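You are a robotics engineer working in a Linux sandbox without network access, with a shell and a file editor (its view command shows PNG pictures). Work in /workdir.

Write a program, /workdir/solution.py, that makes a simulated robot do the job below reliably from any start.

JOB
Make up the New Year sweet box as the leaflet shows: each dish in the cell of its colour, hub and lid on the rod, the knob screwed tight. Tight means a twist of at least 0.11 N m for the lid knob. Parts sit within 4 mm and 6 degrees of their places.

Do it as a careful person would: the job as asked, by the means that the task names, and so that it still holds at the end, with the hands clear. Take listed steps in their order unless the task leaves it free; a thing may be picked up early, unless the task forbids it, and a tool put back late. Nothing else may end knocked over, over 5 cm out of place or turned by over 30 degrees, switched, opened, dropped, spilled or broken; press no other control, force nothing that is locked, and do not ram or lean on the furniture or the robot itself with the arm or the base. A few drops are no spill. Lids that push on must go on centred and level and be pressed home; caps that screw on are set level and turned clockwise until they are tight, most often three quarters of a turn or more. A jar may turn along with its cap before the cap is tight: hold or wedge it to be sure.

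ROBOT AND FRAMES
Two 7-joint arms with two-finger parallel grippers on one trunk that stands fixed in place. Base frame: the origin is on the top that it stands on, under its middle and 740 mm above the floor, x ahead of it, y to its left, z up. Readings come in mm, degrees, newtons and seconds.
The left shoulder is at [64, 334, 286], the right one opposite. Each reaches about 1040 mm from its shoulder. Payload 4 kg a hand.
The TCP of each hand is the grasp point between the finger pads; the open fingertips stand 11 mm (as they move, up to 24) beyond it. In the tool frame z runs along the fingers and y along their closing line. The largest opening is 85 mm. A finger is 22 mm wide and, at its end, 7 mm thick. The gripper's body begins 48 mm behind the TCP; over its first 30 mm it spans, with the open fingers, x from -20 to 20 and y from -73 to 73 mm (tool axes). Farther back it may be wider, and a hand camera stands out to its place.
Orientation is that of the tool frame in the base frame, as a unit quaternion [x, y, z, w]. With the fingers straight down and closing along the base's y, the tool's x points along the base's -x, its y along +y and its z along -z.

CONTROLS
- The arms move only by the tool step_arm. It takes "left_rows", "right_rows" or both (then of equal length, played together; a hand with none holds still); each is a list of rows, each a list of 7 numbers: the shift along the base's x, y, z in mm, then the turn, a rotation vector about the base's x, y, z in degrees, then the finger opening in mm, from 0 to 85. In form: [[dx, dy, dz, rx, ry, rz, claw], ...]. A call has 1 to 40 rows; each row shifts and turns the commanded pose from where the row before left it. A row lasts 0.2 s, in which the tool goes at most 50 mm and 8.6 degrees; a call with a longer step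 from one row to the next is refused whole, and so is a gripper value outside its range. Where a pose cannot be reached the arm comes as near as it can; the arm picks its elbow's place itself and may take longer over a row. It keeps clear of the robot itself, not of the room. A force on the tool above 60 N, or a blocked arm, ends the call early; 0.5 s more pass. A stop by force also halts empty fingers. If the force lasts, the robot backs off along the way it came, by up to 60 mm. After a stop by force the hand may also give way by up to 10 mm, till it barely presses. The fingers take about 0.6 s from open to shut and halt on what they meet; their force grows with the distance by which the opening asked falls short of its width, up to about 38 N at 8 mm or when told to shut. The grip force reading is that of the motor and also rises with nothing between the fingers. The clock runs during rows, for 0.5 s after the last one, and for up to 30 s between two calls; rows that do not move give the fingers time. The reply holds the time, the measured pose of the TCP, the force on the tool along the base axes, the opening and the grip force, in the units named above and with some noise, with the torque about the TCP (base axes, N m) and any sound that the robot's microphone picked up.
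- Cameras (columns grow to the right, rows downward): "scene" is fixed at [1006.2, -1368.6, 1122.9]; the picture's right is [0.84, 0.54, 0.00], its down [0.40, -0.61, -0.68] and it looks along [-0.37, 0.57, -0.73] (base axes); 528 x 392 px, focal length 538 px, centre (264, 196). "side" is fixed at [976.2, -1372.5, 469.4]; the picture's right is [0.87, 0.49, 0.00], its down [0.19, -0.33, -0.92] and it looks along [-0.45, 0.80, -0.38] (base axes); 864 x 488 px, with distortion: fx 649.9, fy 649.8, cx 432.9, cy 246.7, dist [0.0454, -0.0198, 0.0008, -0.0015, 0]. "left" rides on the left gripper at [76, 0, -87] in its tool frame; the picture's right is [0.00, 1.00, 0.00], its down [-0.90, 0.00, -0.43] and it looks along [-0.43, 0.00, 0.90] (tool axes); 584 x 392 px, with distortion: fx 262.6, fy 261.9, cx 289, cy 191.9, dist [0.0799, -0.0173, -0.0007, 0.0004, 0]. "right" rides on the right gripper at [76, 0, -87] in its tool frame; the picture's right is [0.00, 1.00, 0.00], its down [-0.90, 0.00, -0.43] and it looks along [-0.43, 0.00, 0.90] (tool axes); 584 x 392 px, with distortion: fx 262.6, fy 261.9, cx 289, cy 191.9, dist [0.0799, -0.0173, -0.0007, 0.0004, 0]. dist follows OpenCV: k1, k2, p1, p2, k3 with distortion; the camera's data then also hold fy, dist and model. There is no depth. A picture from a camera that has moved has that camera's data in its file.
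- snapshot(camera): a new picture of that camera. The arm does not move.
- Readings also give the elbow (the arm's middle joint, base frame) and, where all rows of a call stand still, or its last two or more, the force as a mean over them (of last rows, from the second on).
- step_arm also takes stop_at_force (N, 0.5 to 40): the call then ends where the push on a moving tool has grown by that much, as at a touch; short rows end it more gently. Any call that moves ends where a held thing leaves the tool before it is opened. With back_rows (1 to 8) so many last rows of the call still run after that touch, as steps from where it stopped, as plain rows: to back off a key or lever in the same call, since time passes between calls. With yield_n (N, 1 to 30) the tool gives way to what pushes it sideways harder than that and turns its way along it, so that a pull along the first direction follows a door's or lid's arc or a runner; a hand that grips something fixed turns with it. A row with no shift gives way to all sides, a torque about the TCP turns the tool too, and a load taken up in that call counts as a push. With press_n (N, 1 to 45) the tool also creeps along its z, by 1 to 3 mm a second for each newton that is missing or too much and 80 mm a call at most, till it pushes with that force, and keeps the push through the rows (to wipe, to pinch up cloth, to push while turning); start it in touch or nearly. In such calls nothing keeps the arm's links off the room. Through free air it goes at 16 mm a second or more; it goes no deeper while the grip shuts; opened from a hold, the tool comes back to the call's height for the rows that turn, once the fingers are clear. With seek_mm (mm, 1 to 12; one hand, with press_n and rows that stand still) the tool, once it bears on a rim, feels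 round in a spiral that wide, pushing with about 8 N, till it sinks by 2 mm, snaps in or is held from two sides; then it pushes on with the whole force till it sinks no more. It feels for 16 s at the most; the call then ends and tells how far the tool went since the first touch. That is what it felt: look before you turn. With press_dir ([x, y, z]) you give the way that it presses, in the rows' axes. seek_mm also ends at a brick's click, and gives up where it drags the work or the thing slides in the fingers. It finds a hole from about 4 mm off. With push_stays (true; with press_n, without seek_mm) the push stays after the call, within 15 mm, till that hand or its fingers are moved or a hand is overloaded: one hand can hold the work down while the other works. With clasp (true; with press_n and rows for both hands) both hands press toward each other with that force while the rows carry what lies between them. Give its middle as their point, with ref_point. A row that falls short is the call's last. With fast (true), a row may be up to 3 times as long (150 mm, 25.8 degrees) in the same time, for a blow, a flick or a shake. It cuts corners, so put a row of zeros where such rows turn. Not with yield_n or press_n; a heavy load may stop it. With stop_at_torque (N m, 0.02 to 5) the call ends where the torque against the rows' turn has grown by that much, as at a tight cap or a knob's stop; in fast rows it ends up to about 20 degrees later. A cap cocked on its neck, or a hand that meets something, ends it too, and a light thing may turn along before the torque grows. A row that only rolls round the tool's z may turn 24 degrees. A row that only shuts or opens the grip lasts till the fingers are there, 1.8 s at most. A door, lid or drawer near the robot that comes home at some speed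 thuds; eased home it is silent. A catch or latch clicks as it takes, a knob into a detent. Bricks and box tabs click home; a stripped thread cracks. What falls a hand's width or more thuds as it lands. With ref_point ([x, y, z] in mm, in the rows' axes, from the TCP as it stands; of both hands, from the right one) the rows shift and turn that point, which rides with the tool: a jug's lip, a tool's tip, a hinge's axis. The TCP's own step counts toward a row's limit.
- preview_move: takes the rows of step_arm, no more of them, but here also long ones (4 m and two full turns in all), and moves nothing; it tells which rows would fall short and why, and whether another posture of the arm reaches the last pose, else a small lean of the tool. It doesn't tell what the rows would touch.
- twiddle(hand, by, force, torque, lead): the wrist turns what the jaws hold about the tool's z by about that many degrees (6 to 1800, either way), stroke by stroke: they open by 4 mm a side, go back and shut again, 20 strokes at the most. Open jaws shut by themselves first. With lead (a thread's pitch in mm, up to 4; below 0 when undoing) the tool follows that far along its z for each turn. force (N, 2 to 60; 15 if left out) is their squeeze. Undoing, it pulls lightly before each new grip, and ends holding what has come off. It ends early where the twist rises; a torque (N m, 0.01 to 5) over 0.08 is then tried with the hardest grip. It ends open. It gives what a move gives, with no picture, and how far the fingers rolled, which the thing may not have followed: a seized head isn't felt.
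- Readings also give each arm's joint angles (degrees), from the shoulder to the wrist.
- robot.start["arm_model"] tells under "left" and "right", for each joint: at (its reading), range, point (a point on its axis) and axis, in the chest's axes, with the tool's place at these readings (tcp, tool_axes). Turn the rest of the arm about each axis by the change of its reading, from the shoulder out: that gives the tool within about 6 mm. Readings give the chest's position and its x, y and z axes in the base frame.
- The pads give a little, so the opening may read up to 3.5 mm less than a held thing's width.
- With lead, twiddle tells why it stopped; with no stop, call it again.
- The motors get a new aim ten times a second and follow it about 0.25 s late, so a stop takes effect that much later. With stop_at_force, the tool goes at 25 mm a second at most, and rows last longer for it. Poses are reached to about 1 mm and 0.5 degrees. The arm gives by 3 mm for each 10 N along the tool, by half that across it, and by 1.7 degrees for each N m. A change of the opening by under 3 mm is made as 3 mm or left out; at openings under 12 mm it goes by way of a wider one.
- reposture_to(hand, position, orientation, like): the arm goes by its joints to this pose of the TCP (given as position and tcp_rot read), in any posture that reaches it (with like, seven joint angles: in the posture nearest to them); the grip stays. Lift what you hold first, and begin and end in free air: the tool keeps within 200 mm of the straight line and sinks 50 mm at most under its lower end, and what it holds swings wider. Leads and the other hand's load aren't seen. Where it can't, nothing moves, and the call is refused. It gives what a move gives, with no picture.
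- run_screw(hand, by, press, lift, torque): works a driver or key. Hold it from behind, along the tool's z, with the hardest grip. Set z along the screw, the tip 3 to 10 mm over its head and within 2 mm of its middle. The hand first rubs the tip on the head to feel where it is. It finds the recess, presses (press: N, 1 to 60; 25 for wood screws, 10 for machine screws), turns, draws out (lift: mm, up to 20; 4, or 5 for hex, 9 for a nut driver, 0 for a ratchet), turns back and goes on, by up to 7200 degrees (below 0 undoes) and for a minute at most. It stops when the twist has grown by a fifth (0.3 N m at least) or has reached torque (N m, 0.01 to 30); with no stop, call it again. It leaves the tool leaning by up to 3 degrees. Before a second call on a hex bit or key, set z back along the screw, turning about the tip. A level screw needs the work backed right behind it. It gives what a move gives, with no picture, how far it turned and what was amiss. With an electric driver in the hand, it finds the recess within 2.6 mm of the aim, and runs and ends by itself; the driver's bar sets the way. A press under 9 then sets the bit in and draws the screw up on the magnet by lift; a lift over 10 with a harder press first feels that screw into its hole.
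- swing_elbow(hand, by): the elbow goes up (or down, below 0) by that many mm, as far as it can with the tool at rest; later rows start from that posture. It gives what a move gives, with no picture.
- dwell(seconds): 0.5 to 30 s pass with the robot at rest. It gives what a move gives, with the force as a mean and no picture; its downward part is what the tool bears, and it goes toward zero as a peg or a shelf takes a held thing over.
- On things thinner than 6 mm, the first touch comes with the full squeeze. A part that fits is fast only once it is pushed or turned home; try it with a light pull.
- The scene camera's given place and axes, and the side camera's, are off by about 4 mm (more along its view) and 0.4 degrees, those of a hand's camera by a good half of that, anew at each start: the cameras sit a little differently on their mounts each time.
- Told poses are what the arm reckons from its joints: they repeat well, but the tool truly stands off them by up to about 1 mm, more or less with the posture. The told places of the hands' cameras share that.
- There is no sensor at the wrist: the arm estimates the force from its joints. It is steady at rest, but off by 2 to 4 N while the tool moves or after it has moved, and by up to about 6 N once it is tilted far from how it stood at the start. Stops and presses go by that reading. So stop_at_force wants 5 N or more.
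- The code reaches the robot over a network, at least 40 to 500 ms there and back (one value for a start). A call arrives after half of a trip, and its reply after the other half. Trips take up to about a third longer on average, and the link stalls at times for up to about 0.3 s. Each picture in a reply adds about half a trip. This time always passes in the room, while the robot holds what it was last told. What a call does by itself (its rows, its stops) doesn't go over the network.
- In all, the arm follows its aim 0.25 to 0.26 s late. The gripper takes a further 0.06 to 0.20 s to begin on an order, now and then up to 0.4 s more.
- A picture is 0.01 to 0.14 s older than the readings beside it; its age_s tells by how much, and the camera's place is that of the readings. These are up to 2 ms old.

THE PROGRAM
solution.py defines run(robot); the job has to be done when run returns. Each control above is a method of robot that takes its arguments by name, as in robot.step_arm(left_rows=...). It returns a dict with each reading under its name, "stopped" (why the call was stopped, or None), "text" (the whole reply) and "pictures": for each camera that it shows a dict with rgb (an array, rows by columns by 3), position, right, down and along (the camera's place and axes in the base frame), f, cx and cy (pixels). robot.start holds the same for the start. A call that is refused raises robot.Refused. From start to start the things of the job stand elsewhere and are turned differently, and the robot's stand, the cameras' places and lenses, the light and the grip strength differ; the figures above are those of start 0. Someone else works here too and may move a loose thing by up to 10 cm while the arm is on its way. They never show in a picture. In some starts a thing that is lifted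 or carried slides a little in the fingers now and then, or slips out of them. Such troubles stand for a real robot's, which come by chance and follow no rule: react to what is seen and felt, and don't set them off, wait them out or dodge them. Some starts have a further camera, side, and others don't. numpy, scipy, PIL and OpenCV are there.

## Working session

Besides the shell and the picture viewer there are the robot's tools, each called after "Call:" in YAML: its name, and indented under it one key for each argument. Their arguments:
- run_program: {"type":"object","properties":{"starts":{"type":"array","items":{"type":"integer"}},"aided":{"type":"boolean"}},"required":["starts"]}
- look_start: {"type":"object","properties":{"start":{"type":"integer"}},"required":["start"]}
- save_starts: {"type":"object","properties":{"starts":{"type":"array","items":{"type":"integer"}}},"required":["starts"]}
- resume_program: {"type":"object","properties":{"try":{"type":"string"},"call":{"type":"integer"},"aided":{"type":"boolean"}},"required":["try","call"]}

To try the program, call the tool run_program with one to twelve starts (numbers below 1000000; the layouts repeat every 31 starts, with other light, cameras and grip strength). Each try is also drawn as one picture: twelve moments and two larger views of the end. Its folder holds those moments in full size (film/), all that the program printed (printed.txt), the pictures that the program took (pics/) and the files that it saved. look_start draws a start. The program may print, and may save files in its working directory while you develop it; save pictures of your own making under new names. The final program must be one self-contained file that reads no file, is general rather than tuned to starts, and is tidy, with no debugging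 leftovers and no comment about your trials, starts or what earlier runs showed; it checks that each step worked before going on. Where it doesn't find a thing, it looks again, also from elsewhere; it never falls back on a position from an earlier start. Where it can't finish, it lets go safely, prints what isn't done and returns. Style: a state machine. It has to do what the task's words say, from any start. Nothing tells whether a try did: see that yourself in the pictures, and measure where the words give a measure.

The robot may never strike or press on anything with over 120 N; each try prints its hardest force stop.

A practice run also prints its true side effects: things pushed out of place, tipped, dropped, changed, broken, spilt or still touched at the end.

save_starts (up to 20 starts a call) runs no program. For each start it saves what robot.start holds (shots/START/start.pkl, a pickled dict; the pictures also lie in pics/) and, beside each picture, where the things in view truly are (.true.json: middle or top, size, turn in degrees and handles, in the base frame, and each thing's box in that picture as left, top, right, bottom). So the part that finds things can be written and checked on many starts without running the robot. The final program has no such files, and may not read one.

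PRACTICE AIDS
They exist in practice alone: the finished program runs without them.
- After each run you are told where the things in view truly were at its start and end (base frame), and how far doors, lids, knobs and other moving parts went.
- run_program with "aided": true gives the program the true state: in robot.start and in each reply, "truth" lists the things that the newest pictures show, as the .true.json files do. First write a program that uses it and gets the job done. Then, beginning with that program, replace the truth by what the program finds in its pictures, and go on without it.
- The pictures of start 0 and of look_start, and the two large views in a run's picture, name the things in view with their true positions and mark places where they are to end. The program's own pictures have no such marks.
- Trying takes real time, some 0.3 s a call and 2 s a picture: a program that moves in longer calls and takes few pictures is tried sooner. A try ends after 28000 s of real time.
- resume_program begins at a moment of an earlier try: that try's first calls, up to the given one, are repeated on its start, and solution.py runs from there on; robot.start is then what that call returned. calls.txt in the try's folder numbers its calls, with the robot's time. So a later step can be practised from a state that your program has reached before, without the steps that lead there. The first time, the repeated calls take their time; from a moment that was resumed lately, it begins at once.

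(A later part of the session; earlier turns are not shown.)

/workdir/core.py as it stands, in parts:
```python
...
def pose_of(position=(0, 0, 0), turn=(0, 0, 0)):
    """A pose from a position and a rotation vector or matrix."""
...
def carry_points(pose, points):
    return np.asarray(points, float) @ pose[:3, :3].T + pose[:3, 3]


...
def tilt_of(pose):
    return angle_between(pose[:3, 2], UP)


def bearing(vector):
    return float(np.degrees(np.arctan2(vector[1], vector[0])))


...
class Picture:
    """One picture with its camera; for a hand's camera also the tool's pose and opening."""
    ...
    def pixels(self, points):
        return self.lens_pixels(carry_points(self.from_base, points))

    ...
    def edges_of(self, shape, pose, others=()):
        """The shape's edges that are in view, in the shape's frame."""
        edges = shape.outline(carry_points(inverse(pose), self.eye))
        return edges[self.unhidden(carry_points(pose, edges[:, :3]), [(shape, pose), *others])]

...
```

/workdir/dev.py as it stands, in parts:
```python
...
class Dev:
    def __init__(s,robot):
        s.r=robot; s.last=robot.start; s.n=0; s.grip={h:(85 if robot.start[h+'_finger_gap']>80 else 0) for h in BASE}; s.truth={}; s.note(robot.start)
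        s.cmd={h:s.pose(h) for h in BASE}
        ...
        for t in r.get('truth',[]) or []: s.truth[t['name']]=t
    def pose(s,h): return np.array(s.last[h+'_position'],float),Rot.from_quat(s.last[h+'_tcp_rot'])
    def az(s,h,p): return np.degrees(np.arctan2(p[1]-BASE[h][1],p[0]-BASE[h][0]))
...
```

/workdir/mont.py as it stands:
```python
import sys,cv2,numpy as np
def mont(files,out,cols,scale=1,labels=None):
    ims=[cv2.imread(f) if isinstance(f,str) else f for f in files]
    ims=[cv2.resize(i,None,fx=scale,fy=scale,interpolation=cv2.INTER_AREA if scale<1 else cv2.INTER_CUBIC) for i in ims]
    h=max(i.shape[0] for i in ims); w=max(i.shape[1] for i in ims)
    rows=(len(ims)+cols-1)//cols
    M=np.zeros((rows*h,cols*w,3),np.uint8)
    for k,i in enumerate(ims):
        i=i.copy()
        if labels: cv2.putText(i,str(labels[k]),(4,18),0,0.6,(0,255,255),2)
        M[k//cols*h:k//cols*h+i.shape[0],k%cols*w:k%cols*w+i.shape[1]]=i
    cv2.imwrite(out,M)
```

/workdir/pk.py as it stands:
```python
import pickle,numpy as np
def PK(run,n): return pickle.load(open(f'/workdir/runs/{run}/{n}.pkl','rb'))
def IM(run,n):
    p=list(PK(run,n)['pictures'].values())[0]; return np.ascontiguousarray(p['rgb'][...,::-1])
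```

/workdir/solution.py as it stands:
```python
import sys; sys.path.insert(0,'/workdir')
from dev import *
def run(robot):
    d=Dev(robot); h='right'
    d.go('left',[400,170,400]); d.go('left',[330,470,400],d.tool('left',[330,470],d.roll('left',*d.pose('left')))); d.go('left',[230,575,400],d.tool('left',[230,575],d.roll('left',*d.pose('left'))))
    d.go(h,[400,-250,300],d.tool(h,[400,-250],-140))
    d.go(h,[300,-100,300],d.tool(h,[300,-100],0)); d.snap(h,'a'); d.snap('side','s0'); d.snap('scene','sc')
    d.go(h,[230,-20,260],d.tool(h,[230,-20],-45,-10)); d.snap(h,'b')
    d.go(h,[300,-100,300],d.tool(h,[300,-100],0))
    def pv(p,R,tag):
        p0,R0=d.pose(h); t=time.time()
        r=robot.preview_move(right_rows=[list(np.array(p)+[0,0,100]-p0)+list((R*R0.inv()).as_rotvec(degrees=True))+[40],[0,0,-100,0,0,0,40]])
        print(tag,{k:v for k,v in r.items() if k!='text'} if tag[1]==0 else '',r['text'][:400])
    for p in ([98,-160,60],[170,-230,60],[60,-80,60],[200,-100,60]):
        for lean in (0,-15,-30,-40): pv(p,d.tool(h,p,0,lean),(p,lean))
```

View /workdir/start0/pics/000_scene.png

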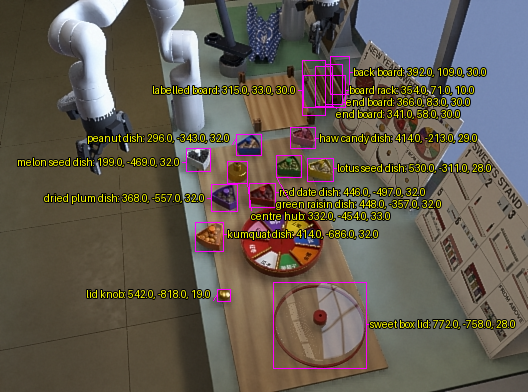

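```bash
cd /workdir && cat tab.py && python3 tab.py | head -150; ls runs/006_start1 runs/007_start1 | head -150; cat shots/1/pics/000_scene.true.json | head -80
```

```text
import json,glob,pickle,collections
D=collections.defaultdict(list)
for s in range(31):
    T={}
    for f in glob.glob(f'shots/{s}/pics/*.true.json'):
        for t in json.load(open(f))['things']: T[t['name']]=t
    st=pickle.load(open(f'shots/{s}/start.pkl','rb'))
    print(s,list(st['pictures']),st['left_position'],st['right_position'],st['pictures']['scene']['position'],st['chest position'])
    for n,t in T.items(): D[n].append((s,t))
for n,l in D.items():
    print(n,l[0][1]['size'],len(l), [k for k in l[0][1] if k not in('name','centre','size','yaw','tilt','foot_top_z','box')])
    if any(w in n for w in ('dish','hub','lid','box','tray')):
        print('   ',' '.join(f"{s}:({t['centre'][0]:.0f},{t['centre'][1]:.0f},{t['centre'][2]:.0f}|{t['yaw']:.0f},{t['tilt']})" for s,t in l))
0 ['scene', 'right', 'left', 'side'] [373.4, -42.7, 254.2] [208.0, -781.8, 272.4] [ 1006.2 -1368.6  1122.9] [-0.2, -0.1, 285.7]
1 ['scene', 'right', 'left', 'side'] [459.7, -9.2, 358.9] [208.1, -781.6, 279.9] [  779.2 -1297.    915.1] [0.0, -0.1, 285.8]
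2 ['scene', 'right', 'left', 'side'] [459.7, -2.3, 358.9] [419.8, -591.8, 326.8] [  615.3 -1570.1  1139.3] [0.2, -0.0, 285.8]
3 ['scene', 'right', 'left', 'side'] [451.5, -88.1, 304.2] [171.2, -661.4, 319.2] [  831.3 -1248.9   822.1] [-0.0, 0.1, 285.7]
4 ['scene', 'right', 'left', 'side'] [542.1, -32.4, 280.6] [396.8, -432.8, 343.7] [  861.4 -1180.4   902.6] [-0.0, -0.0, 285.6]
5 ['scene', 'right', 'left', 'side'] [376.4, -11.4, 276.5] [515.6, -479.7, 267.6] [ 345.8 -802.8  861.2] [0.2, 0.1, 285.7]
6 ['scene', 'right', 'left', 'side'] [459.1, -27.3, 358.9] [358.0, -514.8, 347.9] [  373.7 -1286.    960.4] [-0.0, 0.0, 285.9]
7 ['scene', 'right', 'left', 'side'] [460.1, -6.3, 359.0] [171.1, -662.1, 358.1] [  721.  -1425.9   790.5] [0.0, -0.1, 285.8]
8 ['scene', 'right', 'left', 'side'] [541.6, -39.0, 280.9] [413.7, -628.6, 283.2] [  57.6 -164.5  955.6] [0.1, 0.1, 285.9]
9 ['scene', 'right', 'left', 'side'] [542.6, -26.2, 285.0] [421.3, -532.8, 267.4] [  519.1 -1384.7   736.6] [-0.0, 0.1, 285.9]
10 ['scene', 'right', 'left', 'side'] [372.2, -56.5, 275.3] [465.0, -591.4, 261.3] [ 873.5 1130.8 1212.4] [0.0, 0.1, 285.9]
11 ['scene', 'right', 'left', 'side'] [535.4, -93.3, 252.1] [207.3, -781.3, 258.7] [ 1002.5 -1313.9   688.4] [-0.2, -0.0, 285.8]
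12 ['scene', 'right', 'left', 'side'] [374.9, -30.9, 340.2] [449.4, -599.4, 322.9] [  669.  -1549.   1040.3] [0.1, -0.1, 285.7]
13 ['scene', 'right', 'left', 'side'] [368.7, -74.1, 337.3] [207.1, -781.8, 259.8] [  789.9 -1351.4   757.6] [-0.1, -0.1, 285.8]
14 ['scene', 'right', 'left', 'side'] [539.1, -68.4, 318.7] [429.4, -618.1, 259.3] [  958.9 -1626.5  1043.7] [-0.0, 0.1, 285.9]
15 ['scene', 'right', 'left', 'side'] [459.5, -31.7, 358.8] [429.2, -618.4, 251.0] [  763.3 -1363.9   738.5] [0.0, 0.0, 285.9]
16 ['scene', 'right', 'left', 'side'] [541.8, -38.9, 323.4] [450.7, -602.1, 249.1] [  648.4 -1753.5   830.2] [0.0, 0.1, 285.8]
17 ['scene', 'right', 'left', 'side'] [452.7, -81.7, 269.4] [412.0, -542.9, 270.9] [  693.  -1347.7   827. ] [0.0, 0.0, 285.7]
18 ['scene', 'right', 'left', 'side'] [538.4, -73.5, 286.8] [384.5, -496.0, 339.7] [  690.3 -1807.6   899.3] [-0.1, 0.0, 285.8]
19 ['scene', 'right', 'left', 'side'] [442.1, 127.0, 273.5] [469.8, -384.9, 283.9] [ 696.1  925.7 1165.6] [-0.0, 0.0, 285.5]
20 ['scene', 'right', 'left', 'side'] [375.7, -19.9, 281.4] [428.9, -618.3, 264.6] [  854.2 -1328.5   695.6] [-0.1, 0.2, 285.8]
21 ['scene', 'right', 'left', 'side'] [458.6, -26.6, 358.9] [393.8, -431.4, 323.9] [  537.8 -1542.    710.2] [0.0, 0.1, 285.8]
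22 ['scene', 'right', 'left', 'side'] [459.1, -27.6, 358.9] [426.3, -472.7, 263.2] [  560.8 -1221.2  1013.6] [0.1, -0.0, 285.7]
23 ['scene', 'right', 'left', 'side'] [376.0, -10.4, 356.1] [207.8, -782.2, 298.3] [  876.2 -1700.4   930.9] [-0.0, -0.0, 285.9]
24 ['scene', 'right', 'left', 'side'] [459.9, -8.5, 358.5] [170.9, -662.0, 307.0] [  751.5 -1349.8  1318. ] [0.1, -0.0, 285.8]
25 ['scene', 'right', 'left', 'side'] [450.1, -90.8, 304.7] [427.9, -489.1, 269.0] [  683.  -1215.2   946.9] [0.3, -0.0, 285.9]
26 ['scene', 'right', 'left', 'side'] [542.7, -25.8, 297.0] [426.2, -653.6, 312.9] [  575.7 -1397.5   874.9] [-0.2, 0.0, 285.9]
27 ['scene', 'right', 'left', 'side'] [374.3, -39.5, 253.1] [454.3, -495.8, 312.2] [1062.6 -709.7  996.7] [-0.1, -0.1, 285.9]
28 ['scene', 'right', 'left', 'side'] [451.3, -88.0, 306.5] [394.2, -494.6, 290.3] [  483.2 -1526.3  1213.2] [-0.2, 0.1, 285.8]
29 ['scene', 'right', 'left', 'side'] [459.4, -25.2, 358.7] [407.8, -632.7, 304.6] [  971.6 -1351.2   779.2] [0.1, -0.0, 286.0]
30 ['scene', 'right', 'left', 'side'] [459.6, -11.8, 358.9] [439.1, -513.3, 357.2] [  881.7 -1222.9   932.8] [0.0, 0.1, 285.7]
red date dish [68.0, 73.0, 47.0] 31 []
    0:(446,-497,32|43,0) 1:(446,-497,32|43,0) 2:(446,-497,32|43,0) 3:(446,-497,32|43,0) 4:(446,-497,32|43,0) 5:(454,-82,31|60,11) 6:(412,-718,29|-29,13) 7:(446,-497,32|43,0) 8:(446,-497,32|43,0) 9:(446,-497,32|43,0) 10:(286,-233,32|178,0) 11:(446,-497,32|43,0) 12:(446,-497,32|43,0) 13:(420,-722,29|-44,11) 14:(446,-497,32|43,0) 15:(446,-497,32|43,0) 16:(446,-497,32|43,0) 17:(446,-497,32|43,0) 18:(446,-497,32|43,0) 19:(336,-133,32|178,0) 20:(446,-497,32|43,0) 21:(509,-828,27|-13,12) 22:(446,-497,32|43,0) 23:(434,-739,28|111,14) 24:(446,-497,32|43,0) 25:(446,-497,32|43,0) 26:(446,-497,32|43,0) 27:(286,-183,32|178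,0) 28:(316,-466,32|-44,0) 29:(446,-497,32|43,0) 30:(446,-497,32|43,0)
melon seed dish [68.0, 73.0, 47.0] 31 []
    0:(199,-469,32|22,0) 1:(211,-422,32|83,0) 2:(172,-379,28|-4,9) 3:(171,-431,32|169,0) 4:(207,-441,32|-175,0) 5:(458,-382,30|2,13) 6:(172,-380,27|-109,11) 7:(167,-398,29|-83,11) 8:(163,-409,30|171,10) 9:(185,-385,29|-17,11) 10:(439,-497,29|-80,11) 11:(173,-481,28|94,11) 12:(215,-440,32|-72,0) 13:(164,-405,29|-116,15) 14:(212,-443,32|139,0) 15:(134,-429,28|-59,14) 16:(178,-419,32|-100,0) 17:(173,-456,32|12,0) 18:(180,-439,32|138,0) 19:(439,-402,29|-153,8) 20:(214,-441,32|110,0) 21:(172,-393,29|-58,10) 22:(210,-405,32|-40,0) 23:(170,-390,29|-154,8) 24:(160,-420,31|-158,11) 25:(252,-438,32|38,0) 26:(190,-413,32|-54,0) 27:(462,-391,30|-82,10) 28:(179,-421,32|58,0) 29:(169,-473,29|52,11) 30:(177,-486,28|111,13)
green raisin dish [68.0, 73.0, 47.0] 31 []
    0:(448,-357,32|48,0) 1:(505,-261,24|-122,0) 2:(499,-290,29|133,9) 3:(462,-341,32|135,0) 4:(448,-357,32|48,0) 5:(201,-220,32|95,0) 6:(511,-295,28|142,13) 7:(448,-357,32|48,0) 8:(448,-357,32|48,0) 9:(448,-357,32|48,0) 10:(186,-331,32|-177,0) 11:(448,-357,32|48,0) 12:(500,-280,28|-101,9) 13:(505,-293,28|176,10) 14:(561,-388,32|130,0) 15:(448,-357,32|48,0) 16:(584,-324,24|-34,0) 17:(448,-357,32|48,0) 18:(445,-337,32|131,0) 19:(98,-160,24|-24,0) 20:(502,-362,32|-44,0) 21:(611,-358,24|-84,0) 22:(523,-245,24|-80,0) 23:(566,-216,24|-140,0) 24:(472,-318,32|76,0) 25:(495,-296,30|70,10) 26:(576,-247,24|53,0) 27:(186,-281,32|-177,0) 28:(428,-390,32|-40,0) 29:(448,-357,32|48,0) 30:(498,-292,29|42,11)
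kumquat dish [68.0, 73.0, 47.0] 31 []
    0:(414,-686,32|-85,0) 1:(358,-653,30|-149,12) 2:(322,-630,29|88,10) 3:(393,-685,31|-66,11) 4:(554,-809,32|138,0) 5:(386,-183,32|-172,0) 6:(373,-541,32|139,0) 7:(443,-697,32|50,0) 8:(376,-568,32|53,0) 9:(376,-568,32|53,0) 10:(386,-233,32|-172,0) 11:(442,-742,29|130,12) 12:(376,-568,32|53,0) 13:(376,-568,32|53,0) 14:(360,-667,29|30,10) 15:(376,-568,32|53,0) 16:(330,-641,28|118,13) 17:(343,-642,30|-135,12) 18:(513,-841,27|119,9) 19:(436,-133,32|-172,0) 20:(350,-644,30|-40,14) 21:(396,-673,32|109,0) 22:(356,-587,32|121,0) 23:(356,-631,32|-33,0) 24:(375,-650,32|-125,0) 25:(360,-672,29|74,9) 26:(376,-675,30|-128,12) 27:(386,-183,32|-172,0) 28:(345,-622,32|91,0) 29:(321,-636,28|90,10) 30:(347,-605,32|145,0)
peanut dish [68.0, 73.0, 47.0] 31 []
    0:(296,-343,32|55,0) 1:(308,-358,32|39,0) 2:(308,-358,32|39,0) 3:(308,-358,32|39,0) 4:(308,-358,32|39,0) 5:(286,-379,32|174,0) 6:(308,-358,32|39,0) 7:(308,-358,32|39,0) 8:(307,-342,32|-128,0) 9:(284,-336,32|-138,0) 10:(286,-429,32|174,0) 11:(271,-377,32|149,0) 12:(308,-358,32|39,0) 13:(287,-355,32|-171,0) 14:(308,-358,32|39,0) 15:(308,-358,32|39,0) 16:(289,-331,32|67,0) 17:(329,-343,32|119,0) 18:(308,-358,32|39,0) 19:(336,-329,32|174,0) 20:(269,-343,32|45,0) 21:(271,-339,32|-126,0) 22:(308,-358,32|39,0) 23:(299,-479,32|52,0) 24:(295,-335,32|-149,0) 25:(308,-358,32|39,0) 26:(297,-373,32|-124,0) 27:(337,-440,31|-21,11) 28:(252,-347,32|-110,0) 29:(311,-349,32|-142,0) 30:(261,-379,32|-119,0)
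lotus seed dish [68.0, 73.0, 47.0] 31 []
    0:(530,-311,28|43,9) 1:(504,-405,32|-143,0) 2:(520,-391,32|44,0) 3:(650,-373,24|-13,0) 4:(517,-426,32|35,0) 5:(95,-195,28|178,9) 6:(595,-357,24|-118,0) 7:(558,-335,28|-157,8) 8:(517,-426,32|35,0) 9:(568,-377,31|29,14) 10:(99,-213,29|-21,9) 11:(579,-371,29|-27,9) 12:(615,-343,24|-106,0) 13:(567,-385,32|-133,0) 14:(511,-268,26|179,8) 15:(593,-340,24|-120,0) 16:(517,-426,32|35,0) 17:(523,-302,28|-139,8) 18:(550,-400,32|-140,0) 19:(236,-133,32|170,0) 20:(688,-482,29|137,10) 21:(487,-391,32|129,0) 22:(732,-432,24|51,0) 23:(571,-375,30|22,11) 24:(580,-369,29|-118,9) 25:(517,-426,32|35,0) 26:(551,-397,32|-42,0) 27:(186,-183,32|170,0) 28:(558,-322,27|-171,10) 29:(517,-426,32|35,0) 30:(572,-369,29|-144,11)
dried plum dish [68.0, 73.0, 47.0] 31 []
    0:(368,-557,32|155,0) 1:(312,-550,32|124,0) 2:(306,-498,32|38,0) 3:(306,-498,32|38,0) 4:(306,-498,32|38,0) 5:(386,-281,32|173,0) 6:(254,-494,32|-121,0) 7:(321,-625,29|38,11) 8:(306,-498,32|38,0) 9:(306,-498,32|38,0) 10:(386,-331,32|173,0) 11:(306,-498,32|38,0) 12:(306,-498,32|38,0) 13:(306,-498,32|38,0) 14:(251,-558,29|-149,10) 15:(306,-498,32|38,0) 16:(306,-498,32|38,0) 17:(306,-498,32|38,0) 18:(306,-498,32|38,0) 19:(436,-231,32|173,0) 20:(285,-507,32|48,0) 21:(304,-527,32|58,0) 22:(306,-498,32|38,0) 23:(432,-496,32|40,0) 24:(306,-498,32|38,0) 25:(301,-542,32|-33,0) 26:(457,-758,30|141,10) 27:(386,-281,32|173,0) 28:(244,-551,29|137,10) 29:(291,-522,32|-43,0) 30:(306,-498,32|38,0)
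haw candy dish [68.0, 73.0, 47.0] 31 []
    0:(414,-213,29|47,12) 1:(413,-192,28|-118,8) 2:(351,-254,32|141,0) 3:(378,-288,32|42,0) 4:(392,-209,32|128,0) 5:(183,-388,32|-111,0) 6:(378,-288,32|42,0) 7:(422,-244,32|-139,0) 8:(380,-256,32|164,0) 9:(417,-216,30|134,11) 10:(145,-453,32|127,0) 11:(378,-288,32|42,0) 12:(400,-213,32|-160,0) 13:(406,-217,31|-20,11) 14:(378,-288,32|42,0) 15:(382,-227,32|75,0) 16:(357,-253,32|118,0) 17:(379,-236,32|14,0) 18:(356,-248,32|128,0) 19:(190,-373,32|-17,0) 20:(450,-272,32|-127,0) 21:(369,-271,32|74,0) 22:(366,-247,32|29,0) 23:(355,-304,32|126,0) 24:(411,-201,29|-112,10) 25:(366,-251,32|101,0) 26:(269,-533,32|91,0) 27:(163,-414,32|107,0) 28:(387,-249,32|-41,0) 29:(384,-247,32|66,0) 30:(421,-208,28|-143,9)
centre hub [58.0, 58.0, 49.0] 31 []
    0:(332,-454,33|-168,0) 1:(452,-722,33|-162,0) 2:(378,-427,33|-45,0) 3:(378,-427,33|-45,0) 4:(378,-427,33|-45,0) 5:(285,-281,33|90,0) 6:(378,-427,33|-45,0) 7:(378,-427,33|-45,0) 8:(366,-412,33|144,0) 9:(364,-404,33|-89,0) 10:(468,-104,30|-120,11) 11:(378,-427,33|-45,0) 12:(378,-427,33|-45,0) 13:(429,-486,33|165,0) 14:(353,-442,33|-115,0) 15:(378,-427,33|-45,0) 16:(378,-427,33|-45,0) 17:(378,-427,33|-45,0) 18:(385,-689,30|-34,12) 19:(520,-22,29|15,11) 20:(334,-412,33|121,0) 21:(340,-408,33|30,0) 22:(378,-427,33|-45,0) 23:(381,-408,33|148,0) 24:(378,-427,33|-45,0) 25:(378,-427,33|-45,0) 26:(349,-262,33|-135,0) 27:(267,-274,33|97,0) 28:(398,-708,30|-43,11) 29:(378,-427,33|-45,0) 30:(378,-427,33|-45,0)
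sweet box lid [214.0, 214.0, 40.0] 31 []
    0:(772,-758,28|-147,0) 1:(776,-776,28|-45,0) 2:(776,-776,28|-45,0) 3:(776,-776,28|-45,0) 4:(838,-705,28|-138,0) 5:(250,248,28|90,0) 6:(841,-729,28|-158,0) 7:(791,-752,28|46,0) 8:(795,-774,28|87,0) 9:(807,-732,28|36,0) 10:(250,198,28|90,0) 11:(809,-735,28|-140,0) 12:(822,-684,28|44,0) 13:(791,-762,28|33,0) 14:(808,-769,28|47,0) 15:(776,-776,28|-45,0) 16:(817,-743,28|139,0) 17:(826,-738,28|74,0) 18:(809,-768,28|-163,0) 19:(277,315,28|-72,0) 20:(776,-776,28|-45,0) 21:(819,-731,28|-112,0) 22:(831,-747,28|-176,0) 23:(819,-752,28|-140,0) 24:(828,-728,28|-111,0) 25:(776,-776,28|-45,0) 26:(850,-710,28|167,0) 27:(250,248,28|90,0) 28:(792,-754,28|37,0) 29:(813,-750,28|14,0) 30:(812,-758,28|0,0)
lid knob [30.0, 30.0, 22.0] 31 []
    0:(542,-818,19|137,0) 1:(596,-810,19|58,0) 2:(491,-744,19|-158,0) 3:(511,-820,11|63,0) 4:(492,-725,19|99,0) 5:(422,254,19|-167,0) 6:(586,-796,19|-66,0) 7:(492,-767,19|109,0) 8:(379,-692,13|-4,49) 9:(414,-651,19|-37,0) 10:(408,10,19|6,0) 11:(573,-810,19|-133,0) 12:(470,-779,11|-151,0) 13:(500,-798,12|158,10) 14:(480,-750,19|-56,0) 15:(391,-668,19|-54,0) 16:(426,-651,19|39,0) 17:(474,-741,19|-77,0) 18:(463,-743,19|8,0) 19:(457,338,19|-129,0) 20:(535,-787,19|169,0) 21:(488,-716,19|65,0) 22:(426,-701,19|-174,0) 23:(503,-812,11|27,0) 24:(499,-824,11|-7,0) 25:(520,-775,19|47,0) 26:(551,-848,12|159,10) 27:(422,-99,19|-134,0) 28:(497,-730,19|33,0) 29:(422,-719,13|125,53) 30:(543,-793,19|54,0)
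labelled board [260.0, 6.0, 50.0] 18 []
end board [170.0, 6.0, 50.0] 27 []
back board [260.0, 6.0, 50.0] 22 []
board rack [150.0, 132.0, 20.0] 2 []
sweet box leaflet [420.0, 136.0, 290.0] 19 []
    1:(671,-157,145|-40,0) 3:(703,-112,145|-42,0) 4:(730,-108,145|-41,0) 6:(668,-151,145|-65,0) 7:(680,-155,145|-49,0) 8:(711,-105,145|-51,0) 9:(701,-129,145|-47,0) 11:(701,-133,145|-43,0) 14:(675,-137,145|-38,0) 16:(653,-151,145|-51,0) 17:(698,-131,145|-52,0) 18:(710,-104,145|-52,0) 21:(660,-132,145|-47,0) 22:(678,-138,145|-54,0) 24:(705,-129,145|-41,0) 25:(701,-121,145|-44,0) 26:(677,-133,145|-53,0) 28:(695,-100,145|-47,0) 30:(709,-95,145|-46,0)
round sweet box [214.0, 214.0, 84.0] 16 []
    2:(577,-605,50|-45,0) 5:(270,-14,50|90,0) 8:(577,-605,50|-45,0) 9:(577,-605,50|-45,0) 10:(270,-64,50|90,0) 12:(577,-605,50|-45,0) 14:(577,-605,50|-45,0) 15:(577,-605,50|-45,0) 16:(577,-605,50|-45,0) 19:(320,36,50|90,0) 20:(577,-605,50|-45,0) 22:(577,-605,50|-45,0) 25:(577,-605,50|-45,0) 26:(577,-605,50|-45,0) 27:(270,-14,50|90,0) 29:(577,-605,50|-45,0)
sweet box board [800.0, 330.0, 8.0] 17 []
    2:(552,-602,4|-45,0) 5:(285,-34,4|90,0) 8:(552,-602,4|-45,0) 9:(552,-602,4|-45,0) 10:(285,-84,4|90,0) 12:(552,-602,4|-45,0) 14:(552,-602,4|-45,0) 15:(552,-602,4|-45,0) 16:(552,-602,4|-45,0) 17:(552,-602,4|-45,0) 19:(335,16,4|90,0) 22:(552,-602,4|-45,0) 25:(552,-602,4|-45,0) 26:(552,-602,4|-45,0) 27:(285,-34,4|90,0) 28:(552,-602,4|-45,0) 29:(552,-602,4|-45,0)
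bag tray [290.0, 200.0, 44.0] 3 []
    10:(145,-675,22|90,0) 13:(233,-85,22|-45,0) 19:(195,-575,22|90,0)
runs/006_start1:
calls.txt
dish0.pkl
dish1.pkl
dish2.pkl
dish3.pkl
dish4.pkl
dish5.pkl
dish6.pkl
dish7.pkl
film
film.png
grip0.pkl
grip18.pkl
grip30.pkl
grip40.pkl
grip55.pkl
grip70.pkl
grip85.pkl
hub0.pkl
hub1.pkl
hub2.pkl
hub3.pkl
hub4.pkl
hub5.pkl
knob0.pkl
knob1.pkl
knob2.pkl
knob3.pkl
knob4.pkl
lid0.pkl
lid1.pkl
lid2.pkl
lid3.pkl
lid4.pkl
lid5.pkl
pics
printed.txt
side.pkl
solution.py
tray0.pkl
tray1.pkl
tray2.pkl
tray3.pkl
tray4.pkl
tray5.pkl
tray6.pkl
tray7.pkl
tray8.pkl
tray9.pkl

runs/007_start1:
calls.txt
drie_after.pkl
drie_down.pkl
drie_held.pkl
drie_over.pkl
film
film.png
hub_after.pkl
hub_down.pkl
hub_held.pkl
hub_over.pkl
knob_down.pkl
knob_held.pkl
knob_over.pkl
lid_after.pkl
lid_down.pkl
lid_held.pkl
lid_over.pkl
lotu_after.pkl
lotu_down.pkl
lotu_held.pkl
lotu_over.pkl
pean_after.pkl
pean_down.pkl
pean_held.pkl
pean_over.pkl
pics
printed.txt
red _after.pkl
red _down.pkl
red _held.pkl
red _over.pkl
sc.pkl
solution.py
{"time_s": 0.0, "things": [{"name": "red date dish", "centre": [446.0, -497.0, 32.0], "size": [68.0, 73.0, 47.0], "yaw": 43.0, "tilt": 0, "foot_top_z": [8.0, 55.0], "box": [247, 171, 277, 198]}, {"name": "melon seed dish", "centre": [211.0, -422.0, 32.0], "size": [68.0, 73.0, 47.0], "yaw": 83.0, "tilt": 0, "foot_top_z": [8.0, 55.0], "box": [181, 131, 209, 157]}, {"name": "green raisin dish", "centre": [505.0, -261.0, 24.0], "size": [68.0, 73.0, 47.0], "yaw": -122.0, "tilt": 0, "foot_top_z": [0.0, 47.0], "box": [297, 128, 325, 153]}, {"name": "kumquat dish", "centre": [358.0, -653.0, 30.0], "size": [68.0, 73.0, 47.0], "yaw": -149.0, "tilt": 12, "foot_top_z": [-2.0, 62.0], "box": [186, 208, 218, 239]}, {"name": "peanut dish", "centre": [308.0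, -358.0, 32.0], "size": [68.0, 73.0, 47.0], "yaw": 39.0, "tilt": 0, "foot_top_z": [8.0, 55.0], "box": [221, 127, 247, 150]}, {"name": "lotus seed dish", "centre": [504.0, -405.0, 32.0], "size": [68.0, 73.0, 47.0], "yaw": -143.0, "tilt": 0, "foot_top_z": [8.0, 55.0], "box": [281, 158, 310, 185]}, {"name": "dried plum dish", "centre": [312.0, -550.0, 32.0], "size": [68.0, 73.0, 47.0], "yaw": 124.0, "tilt": 0, "foot_top_z": [8.0, 55.0], "box": [188, 172, 217, 200]}, {"name": "haw candy dish", "centre": [413.0, -192.0, 28.0], "size": [68.0, 73.0, 47.0], "yaw": -118.0, "tilt": 8, "foot_top_z": [-1.0, 57.0], "box": [275, 105, 302, 128]}, {"name": "centre hub", "centre": [452.0, -722.0, 33.0], "size": [58.0, 58.0, 49.0], "yaw": -162.0, "tilt": 0, "foot_top_z": [8.0, 57.0], "box": [211, 241, 238, 270]}, {"name": "sweet box lid", "centre": [776.0, -776.0, 28.0], "size": [214.0, 214.0, 40.0], "yaw": -45.0, "tilt": 0, "foot_top_z": [8.0, 48.0], "box": [307, 280, 416, 383]}, {"name": "lid knob", "centre": [596.0, -810.0, 19.0], "size": [30.0, 30.0, 22.0], "yaw": 58.0, "tilt": 0, "foot_top_z": [8.0, 30.0], "box": [263, 303, 278, 318]}, {"name": "end board", "centre": [366.0, 83.0, 30.0], "size": [170.0, 6.0, 50.0], "yaw": -45.0, "tilt": 0, "foot_top_z": [5.0, 55.0], "box": [295, 42, 320, 82]}, {"name": "back board", "centre": [392.0, 109.0, 30.0], "size": [260.0, 6.0, 50.0], "yaw": -45.0, "tilt": 0, "foot_top_z": [5.0, 55.0], "box": [299, 34, 333, 81]}, {"name": "end board", "centre": [341.0, 58.0, 30.0], "size": [170.0, 6.0, 50.0], "yaw": -45.0, "tilt": 0, "foot_top_z": [5.0, 55.0], "box": [285, 44, 309, 84]}, {"name": "labelled board", "centre": [315.0, 33.0, 30.0], "size": [260.0, 6.0, 50.0], "yaw": -45.0, "tilt": 0, "foot_top_z": [5.0, 55.0], "box": [270, 40, 305, 94]}, {"name":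 "sweet box leaflet", "centre": [671.0, -157.0, 145.0], "size": [420.0, 136.0, 290.0], "yaw": -40.0, "tilt": 0, "foot_top_z": [0.0, 290.0], "box": [321, 5, 470, 190]}]}
```

```bash
cd /workdir && python3 -c "
from pk import *; from mont import mont
mont([IM('006_start1',n) for n in ['tray0','tray3','dish0','dish4','hub0','knob0','knob3','lid0','lid3']],'v/a.png',3,0.9,['tray0','tray3','dish0','dish4','hub0','knob0','knob3','lid0','lid3'])
n=['hub_held','hub_over','hub_after','lotu_held','lotu_over','lotu_after','lid_held','lid_over','knob_over']
mont([IM('007_start1',k) for k in n],'v/b.png',3,0.9,n)
"; cat runs/006_start1/solution.py; cat runs/007_start1/solution.py
```

```text
import sys; sys.path.insert(0,'/workdir')
from dev import *
def run(robot):
    d=Dev(robot)
    h='right'
    T=np.array([577,-605,15.])
    d.go(h,[500,-560,250],d.tool(h,T,-140))
    for i in range(3): d.go(h,[500,-560,250])
    for i in range(4):
        e=d.err[0]; c=d.cmd[h]; d.rows(h,[list(-e)+[0,0,0,85]]); d.err=(d.pose(h)[0]-[500,-560,250],0); print(d.err[0].round(1))
    d.cmd[h]=c
    k=0
    for roll,lean,dist in[(-140,0,230),(-90,0,210),(-90,15,260),(-40,10,220),(0,0,210),(0,30,220),(50,0,300),(100,-15,220),(140,0,220),(140,-30,260)]:
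        d.view(h,T,dist,roll,lean,f'tray{k}',aim=14); k+=1
    d.go(h,[500,-500,200],d.tool(h,T,140))
    k=0
    for roll,lean,dist in[(140,0,160),(100,-25,170),(60,0,150),(0,15,150),(0,-25,170),(-60,0,150),(-120,-25,170),(-140,10,150)]:
        d.view(h,d.c('lotus seed dish')+[0,0,5],dist,roll,lean,f'dish{k}',aim=5); k+=1
    d.go(h,[450,-600,200],d.tool(h,T,-140))
    k=0
    for roll,lean,dist in[(-140,0,160),(-100,-30,180),(-30,0,150),(30,15,150),(90,-30,180),(140,0,150)]:
        d.view(h,d.c('centre hub')+[0,0,5],dist,roll,lean,f'hub{k}',aim=5); k+=1
    k=0
    for roll,lean,dist in[(150,-15,150),(150,-35,160),(100,0,150),(0,25,150),(-150,-35,160)]:
        d.view(h,d.c('lid knob'),dist,roll,lean,f'knob{k}',aim=5); k+=1
    k=0
    for roll,lean,dist in[(-160,-35,240),(-160,-45,180),(-160,-35,300)]:
        d.view(h,d.c('sweet box lid'),dist,roll,lean,f'lid{k}',aim=5); k+=1
    d.go(h,[600,-700,250],d.tool(h,T,-100))
    d.go(h,[600,-700,250],d.tool(h,T,0))
    for roll,lean,dist in[(0,45,260),(0,45,190),(0,55,220)]:
        d.view(h,d.c('sweet box lid'),dist,roll,lean,f'lid{k}',aim=15); k+=1
    d.go(h,[400,-780,300],d.tool(h,[400,-780],0))
    for g in (85,70,55,40,30,18,0):
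        d.go(h,[400,-780,300],grip=g,settle=4); d.snap(h,f'grip{g}')
    d.snap('side','side')
import sys; sys.path.insert(0,'/workdir')
from dev import *
def run(robot):
    d=Dev(robot)
    h='right'
    T=np.array([577,-605.])
    def exact(p,R):
        d.go(h,p,R,settle=3,show=False)
        for i in range(2):
            e,w=d.err
            if np.linalg.norm(e)<.5: break
            d.rows(h,[list(-e)+list(-w)+[d.grip[h]]]+[[0]*6+[d.grip[h]]]*3,show=False); d.cmd[h]=(np.array(p,float),R); d.err=(d.pose(h)[0]-p,(d.pose(h)[1]*R.inv()).as_rotvec(degrees=True))
        d.show(h,'exact %s'%d.err[0].round(1))
    def pick(p,R,z,g=45,name='x'):
        d.go(h,[*d.cmd[h][0][:2],170],show=False)
        d.go(h,[*p,170],R,grip=g,show=False); d.go(h,[*p,z+40],show=False); exact(np.array([*p,z]),R)
        d.go(h,[*p,z],grip=0,settle=3); d.go(h,[*p,170]); d.snap(h,name+'_held')
    def put(p,R,z0,z1,name,g):
        d.go(h,[*p,170],R,show=False); exact(np.array([*p,z0]),R); d.snap(h,name+'_over')
        d.go(h,[*p,z1],step=4,stop_at_force=8); d.snap(h,name+'_down')
    def release(g,name):
        p=d.pose(h)[0]
        d.rows(h,[[0]*6+[g]]*3); d.go(h,p+[0,0,60],show=False); d.snap(h,name+'_after')
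    R=d.tool(h,T,0)
    pick([452,-722],R,62.5,name='hub')
    put(T,R,62.5+84+8,62.5+6-3,'hub',35); release(35,'hub'); print(d.truth['centre hub'])
    for name,cell,off,dyaw in(('lotus seed dish',90,(0,0),0),('peanut dish',45,(0,1.5),0),('red date dish',225,(0,3),0),('dried plum dish',135,(2.5,0),2)):
        d.snap('scene','sc'); t=d.truth[name]; c=np.array(t['centre']); a=t['yaw']; print(t)
        p=c[:2]+.8*np.array([np.cos(np.radians(a)),np.sin(np.radians(a))])
        q=T+rz(cell).apply([66.8+off[0],off[1],0])[:2]
        turn=wrap(cell+dyaw-a-(d.az(h,q)-d.az(h,p))); R=d.tool(h,p,-turn/2)
        pick(p,R,63.5,name=name[:4])
        put(q,rz(cell+dyaw-a)*R,63.5+34+6,63.5+6-3,name[:4],28); release(28,name[:4]); print(d.truth[name])
    c=np.array(d.truth['sweet box lid']['centre']); R=d.tool(h,c,0,36)
    d.go(h,[*d.cmd[h][0][:2],170],show=False); d.go(h,[650,-700,170],d.tool(h,c,0,20),show=False)
    o=R.apply([0,0,1]); o=o[:2]/np.linalg.norm(o[:2])*-6
    pick(c[:2]+o,R,58,55,name='lid')
    put(T+o,R,58+84-20+10,58+34-3,'lid',45); release(45,'lid'); print(d.truth['sweet box lid'])
    R=d.tool(h,T,100); d.snap('scene','sc'); c=np.array(d.truth['lid knob']['centre'])
    d.go(h,[*T,170],d.tool(h,T,0))
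    pick(c[:2],R,35,55,name='knob')
    put(T,R,35+84+8,35+74-3,'knob',45)
```

View /workdir/v/a.png

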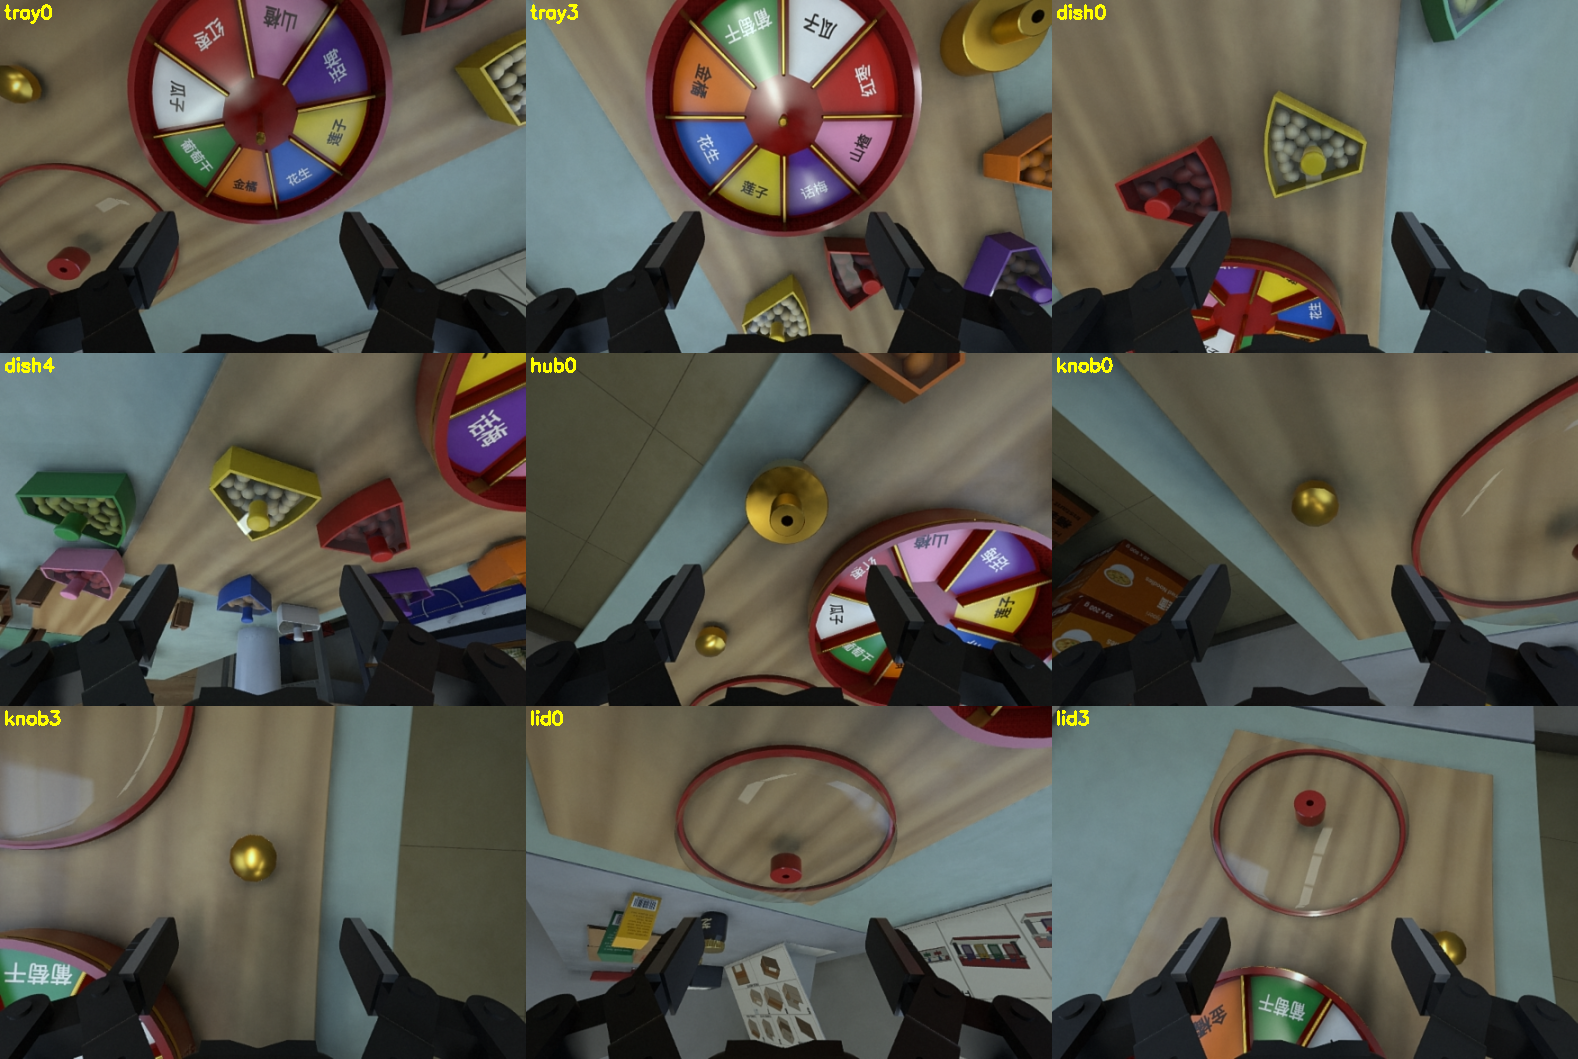

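View /workdir/v/b.png

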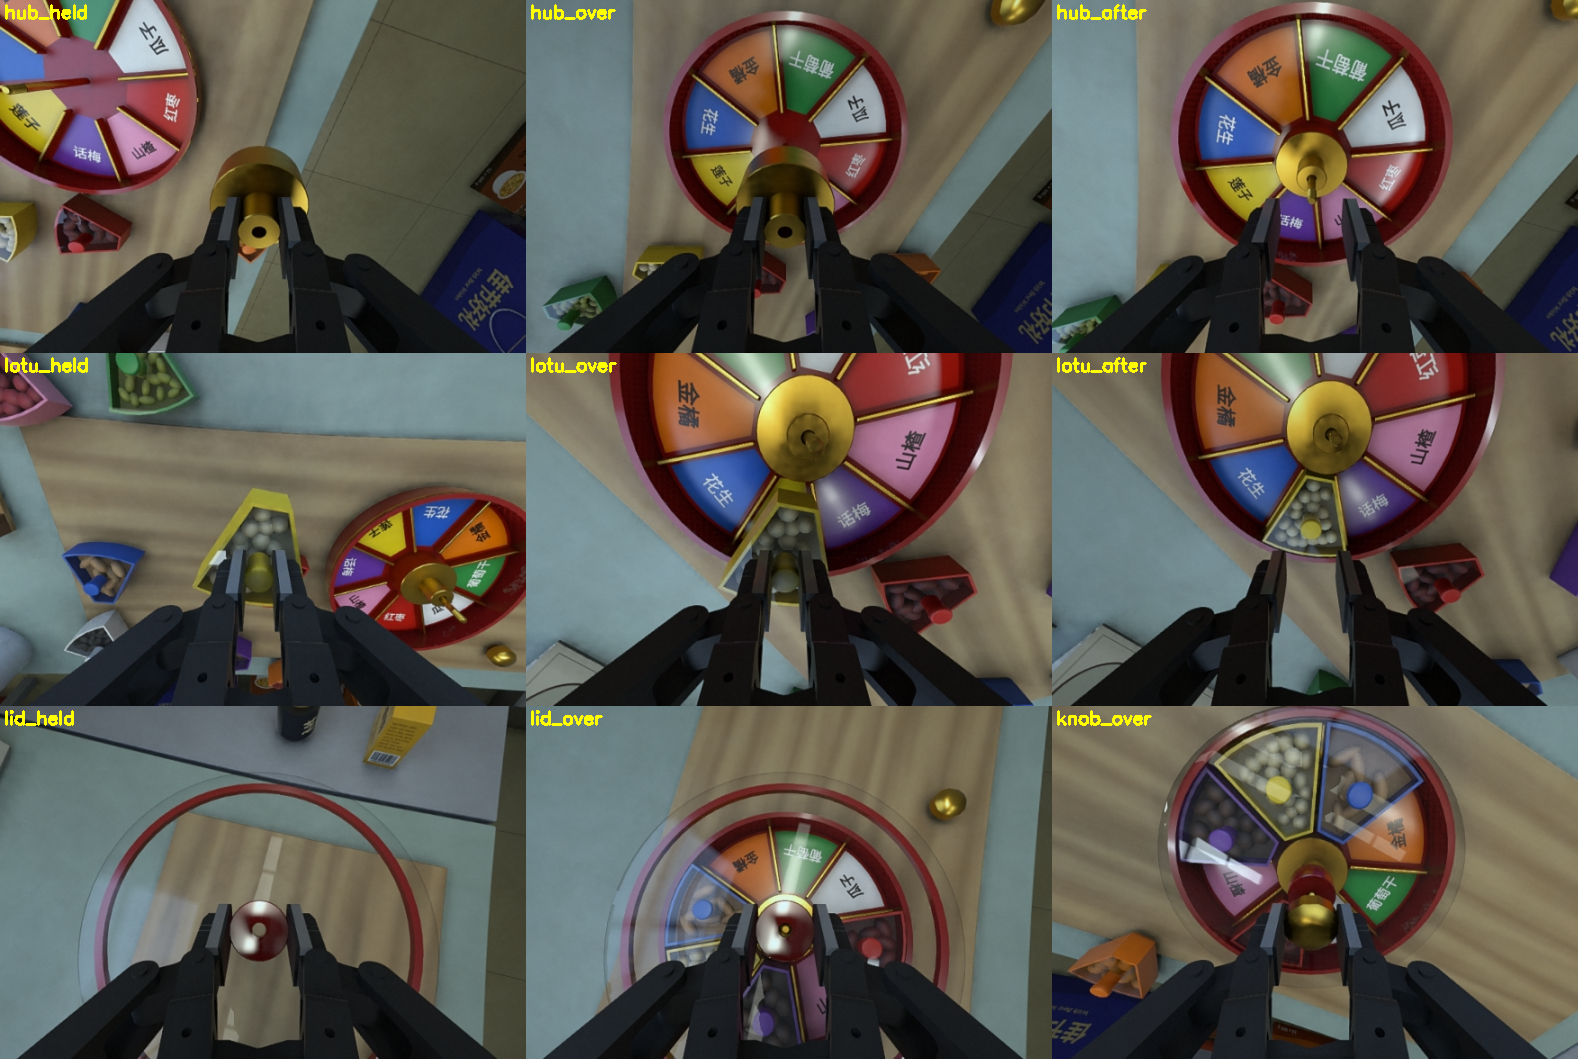

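```bash
cd /workdir && cat > ov.py <<'EOF'
from core import *
from pk import *
from mont import mont
import time
c6=np.load('/workdir/cam6.npy')
M6=pose_of(c6[:3],c6[3:])
def tool_of(r,h='right'):
    return pose_of(r[h+'_position'],Rotation.from_quat(r[h+'_tcp_rot']).as_matrix())
def pic(run,n,mount=M6,h='right'):
    r=PK(run,n); return Picture(r['pictures'][h],tool_of(r,h),r[h+'_finger_gap'],mount)
def draw(P,items,scale=2,mask=True,crop=None):
    im=cv2.resize(P.rgb.clip(0,255).astype(np.uint8)[...,::-1],None,fx=scale,fy=scale,interpolation=cv2.INTER_CUBIC)
    im=(255*(im/255.)**0.75).astype(np.uint8)
    if mask:
        cs,_=cv2.findContours(cv2.resize(P.free,None,fx=scale,fy=scale,interpolation=0),cv2.RETR_LIST,cv2.CHAIN_APPROX_NONE)
        cv2.drawContours(im,cs,-1,(255,0,255),1)
    allp=[]
    for k,(shape,pose) in enumerate(items):
        e=P.edges_of(shape,pose)
        if not len(e): continue
        px=(P.pixels(carry_points(pose,e[:,:3]))+.5)*scale-.5
        if k==0: allp=px
        for p in px: cv2.circle(im,(int(p[0]*16),int(p[1]*16)),16,(0,255,0) if k==0 else (255,255,0),-1,cv2.LINE_AA,4)
    if crop and len(allp):
        c=((allp.min(0)+allp.max(0))/2).astype(int)
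        im=cv2.getRectSubPix(im,(crop,crop),(float(c[0]),float(c[1])))
    return im
def pp(p): return '%s yaw %.2f tilt %.2f'%(p[:3,3].round(2),bearing(p[:3,0]),tilt_of(p))
EOF
cat > t2.py <<'EOF'
from ov import *
print(c6)
ims=[draw(pic('006_start1',f'grip{g}'),[],1) for g in (85,70,55,40,30,18)]+[draw(pic('007_start1',n),[],1) for n in ('hub_held','lotu_held','knob_held')]
mont(ims,'v/a.png',3,0.9)
EOF
python3 t2.py
```

```text
[ 0.48891468 -2.49478515 -3.08212913 -0.07257139  0.09061829 -0.19104027]
```

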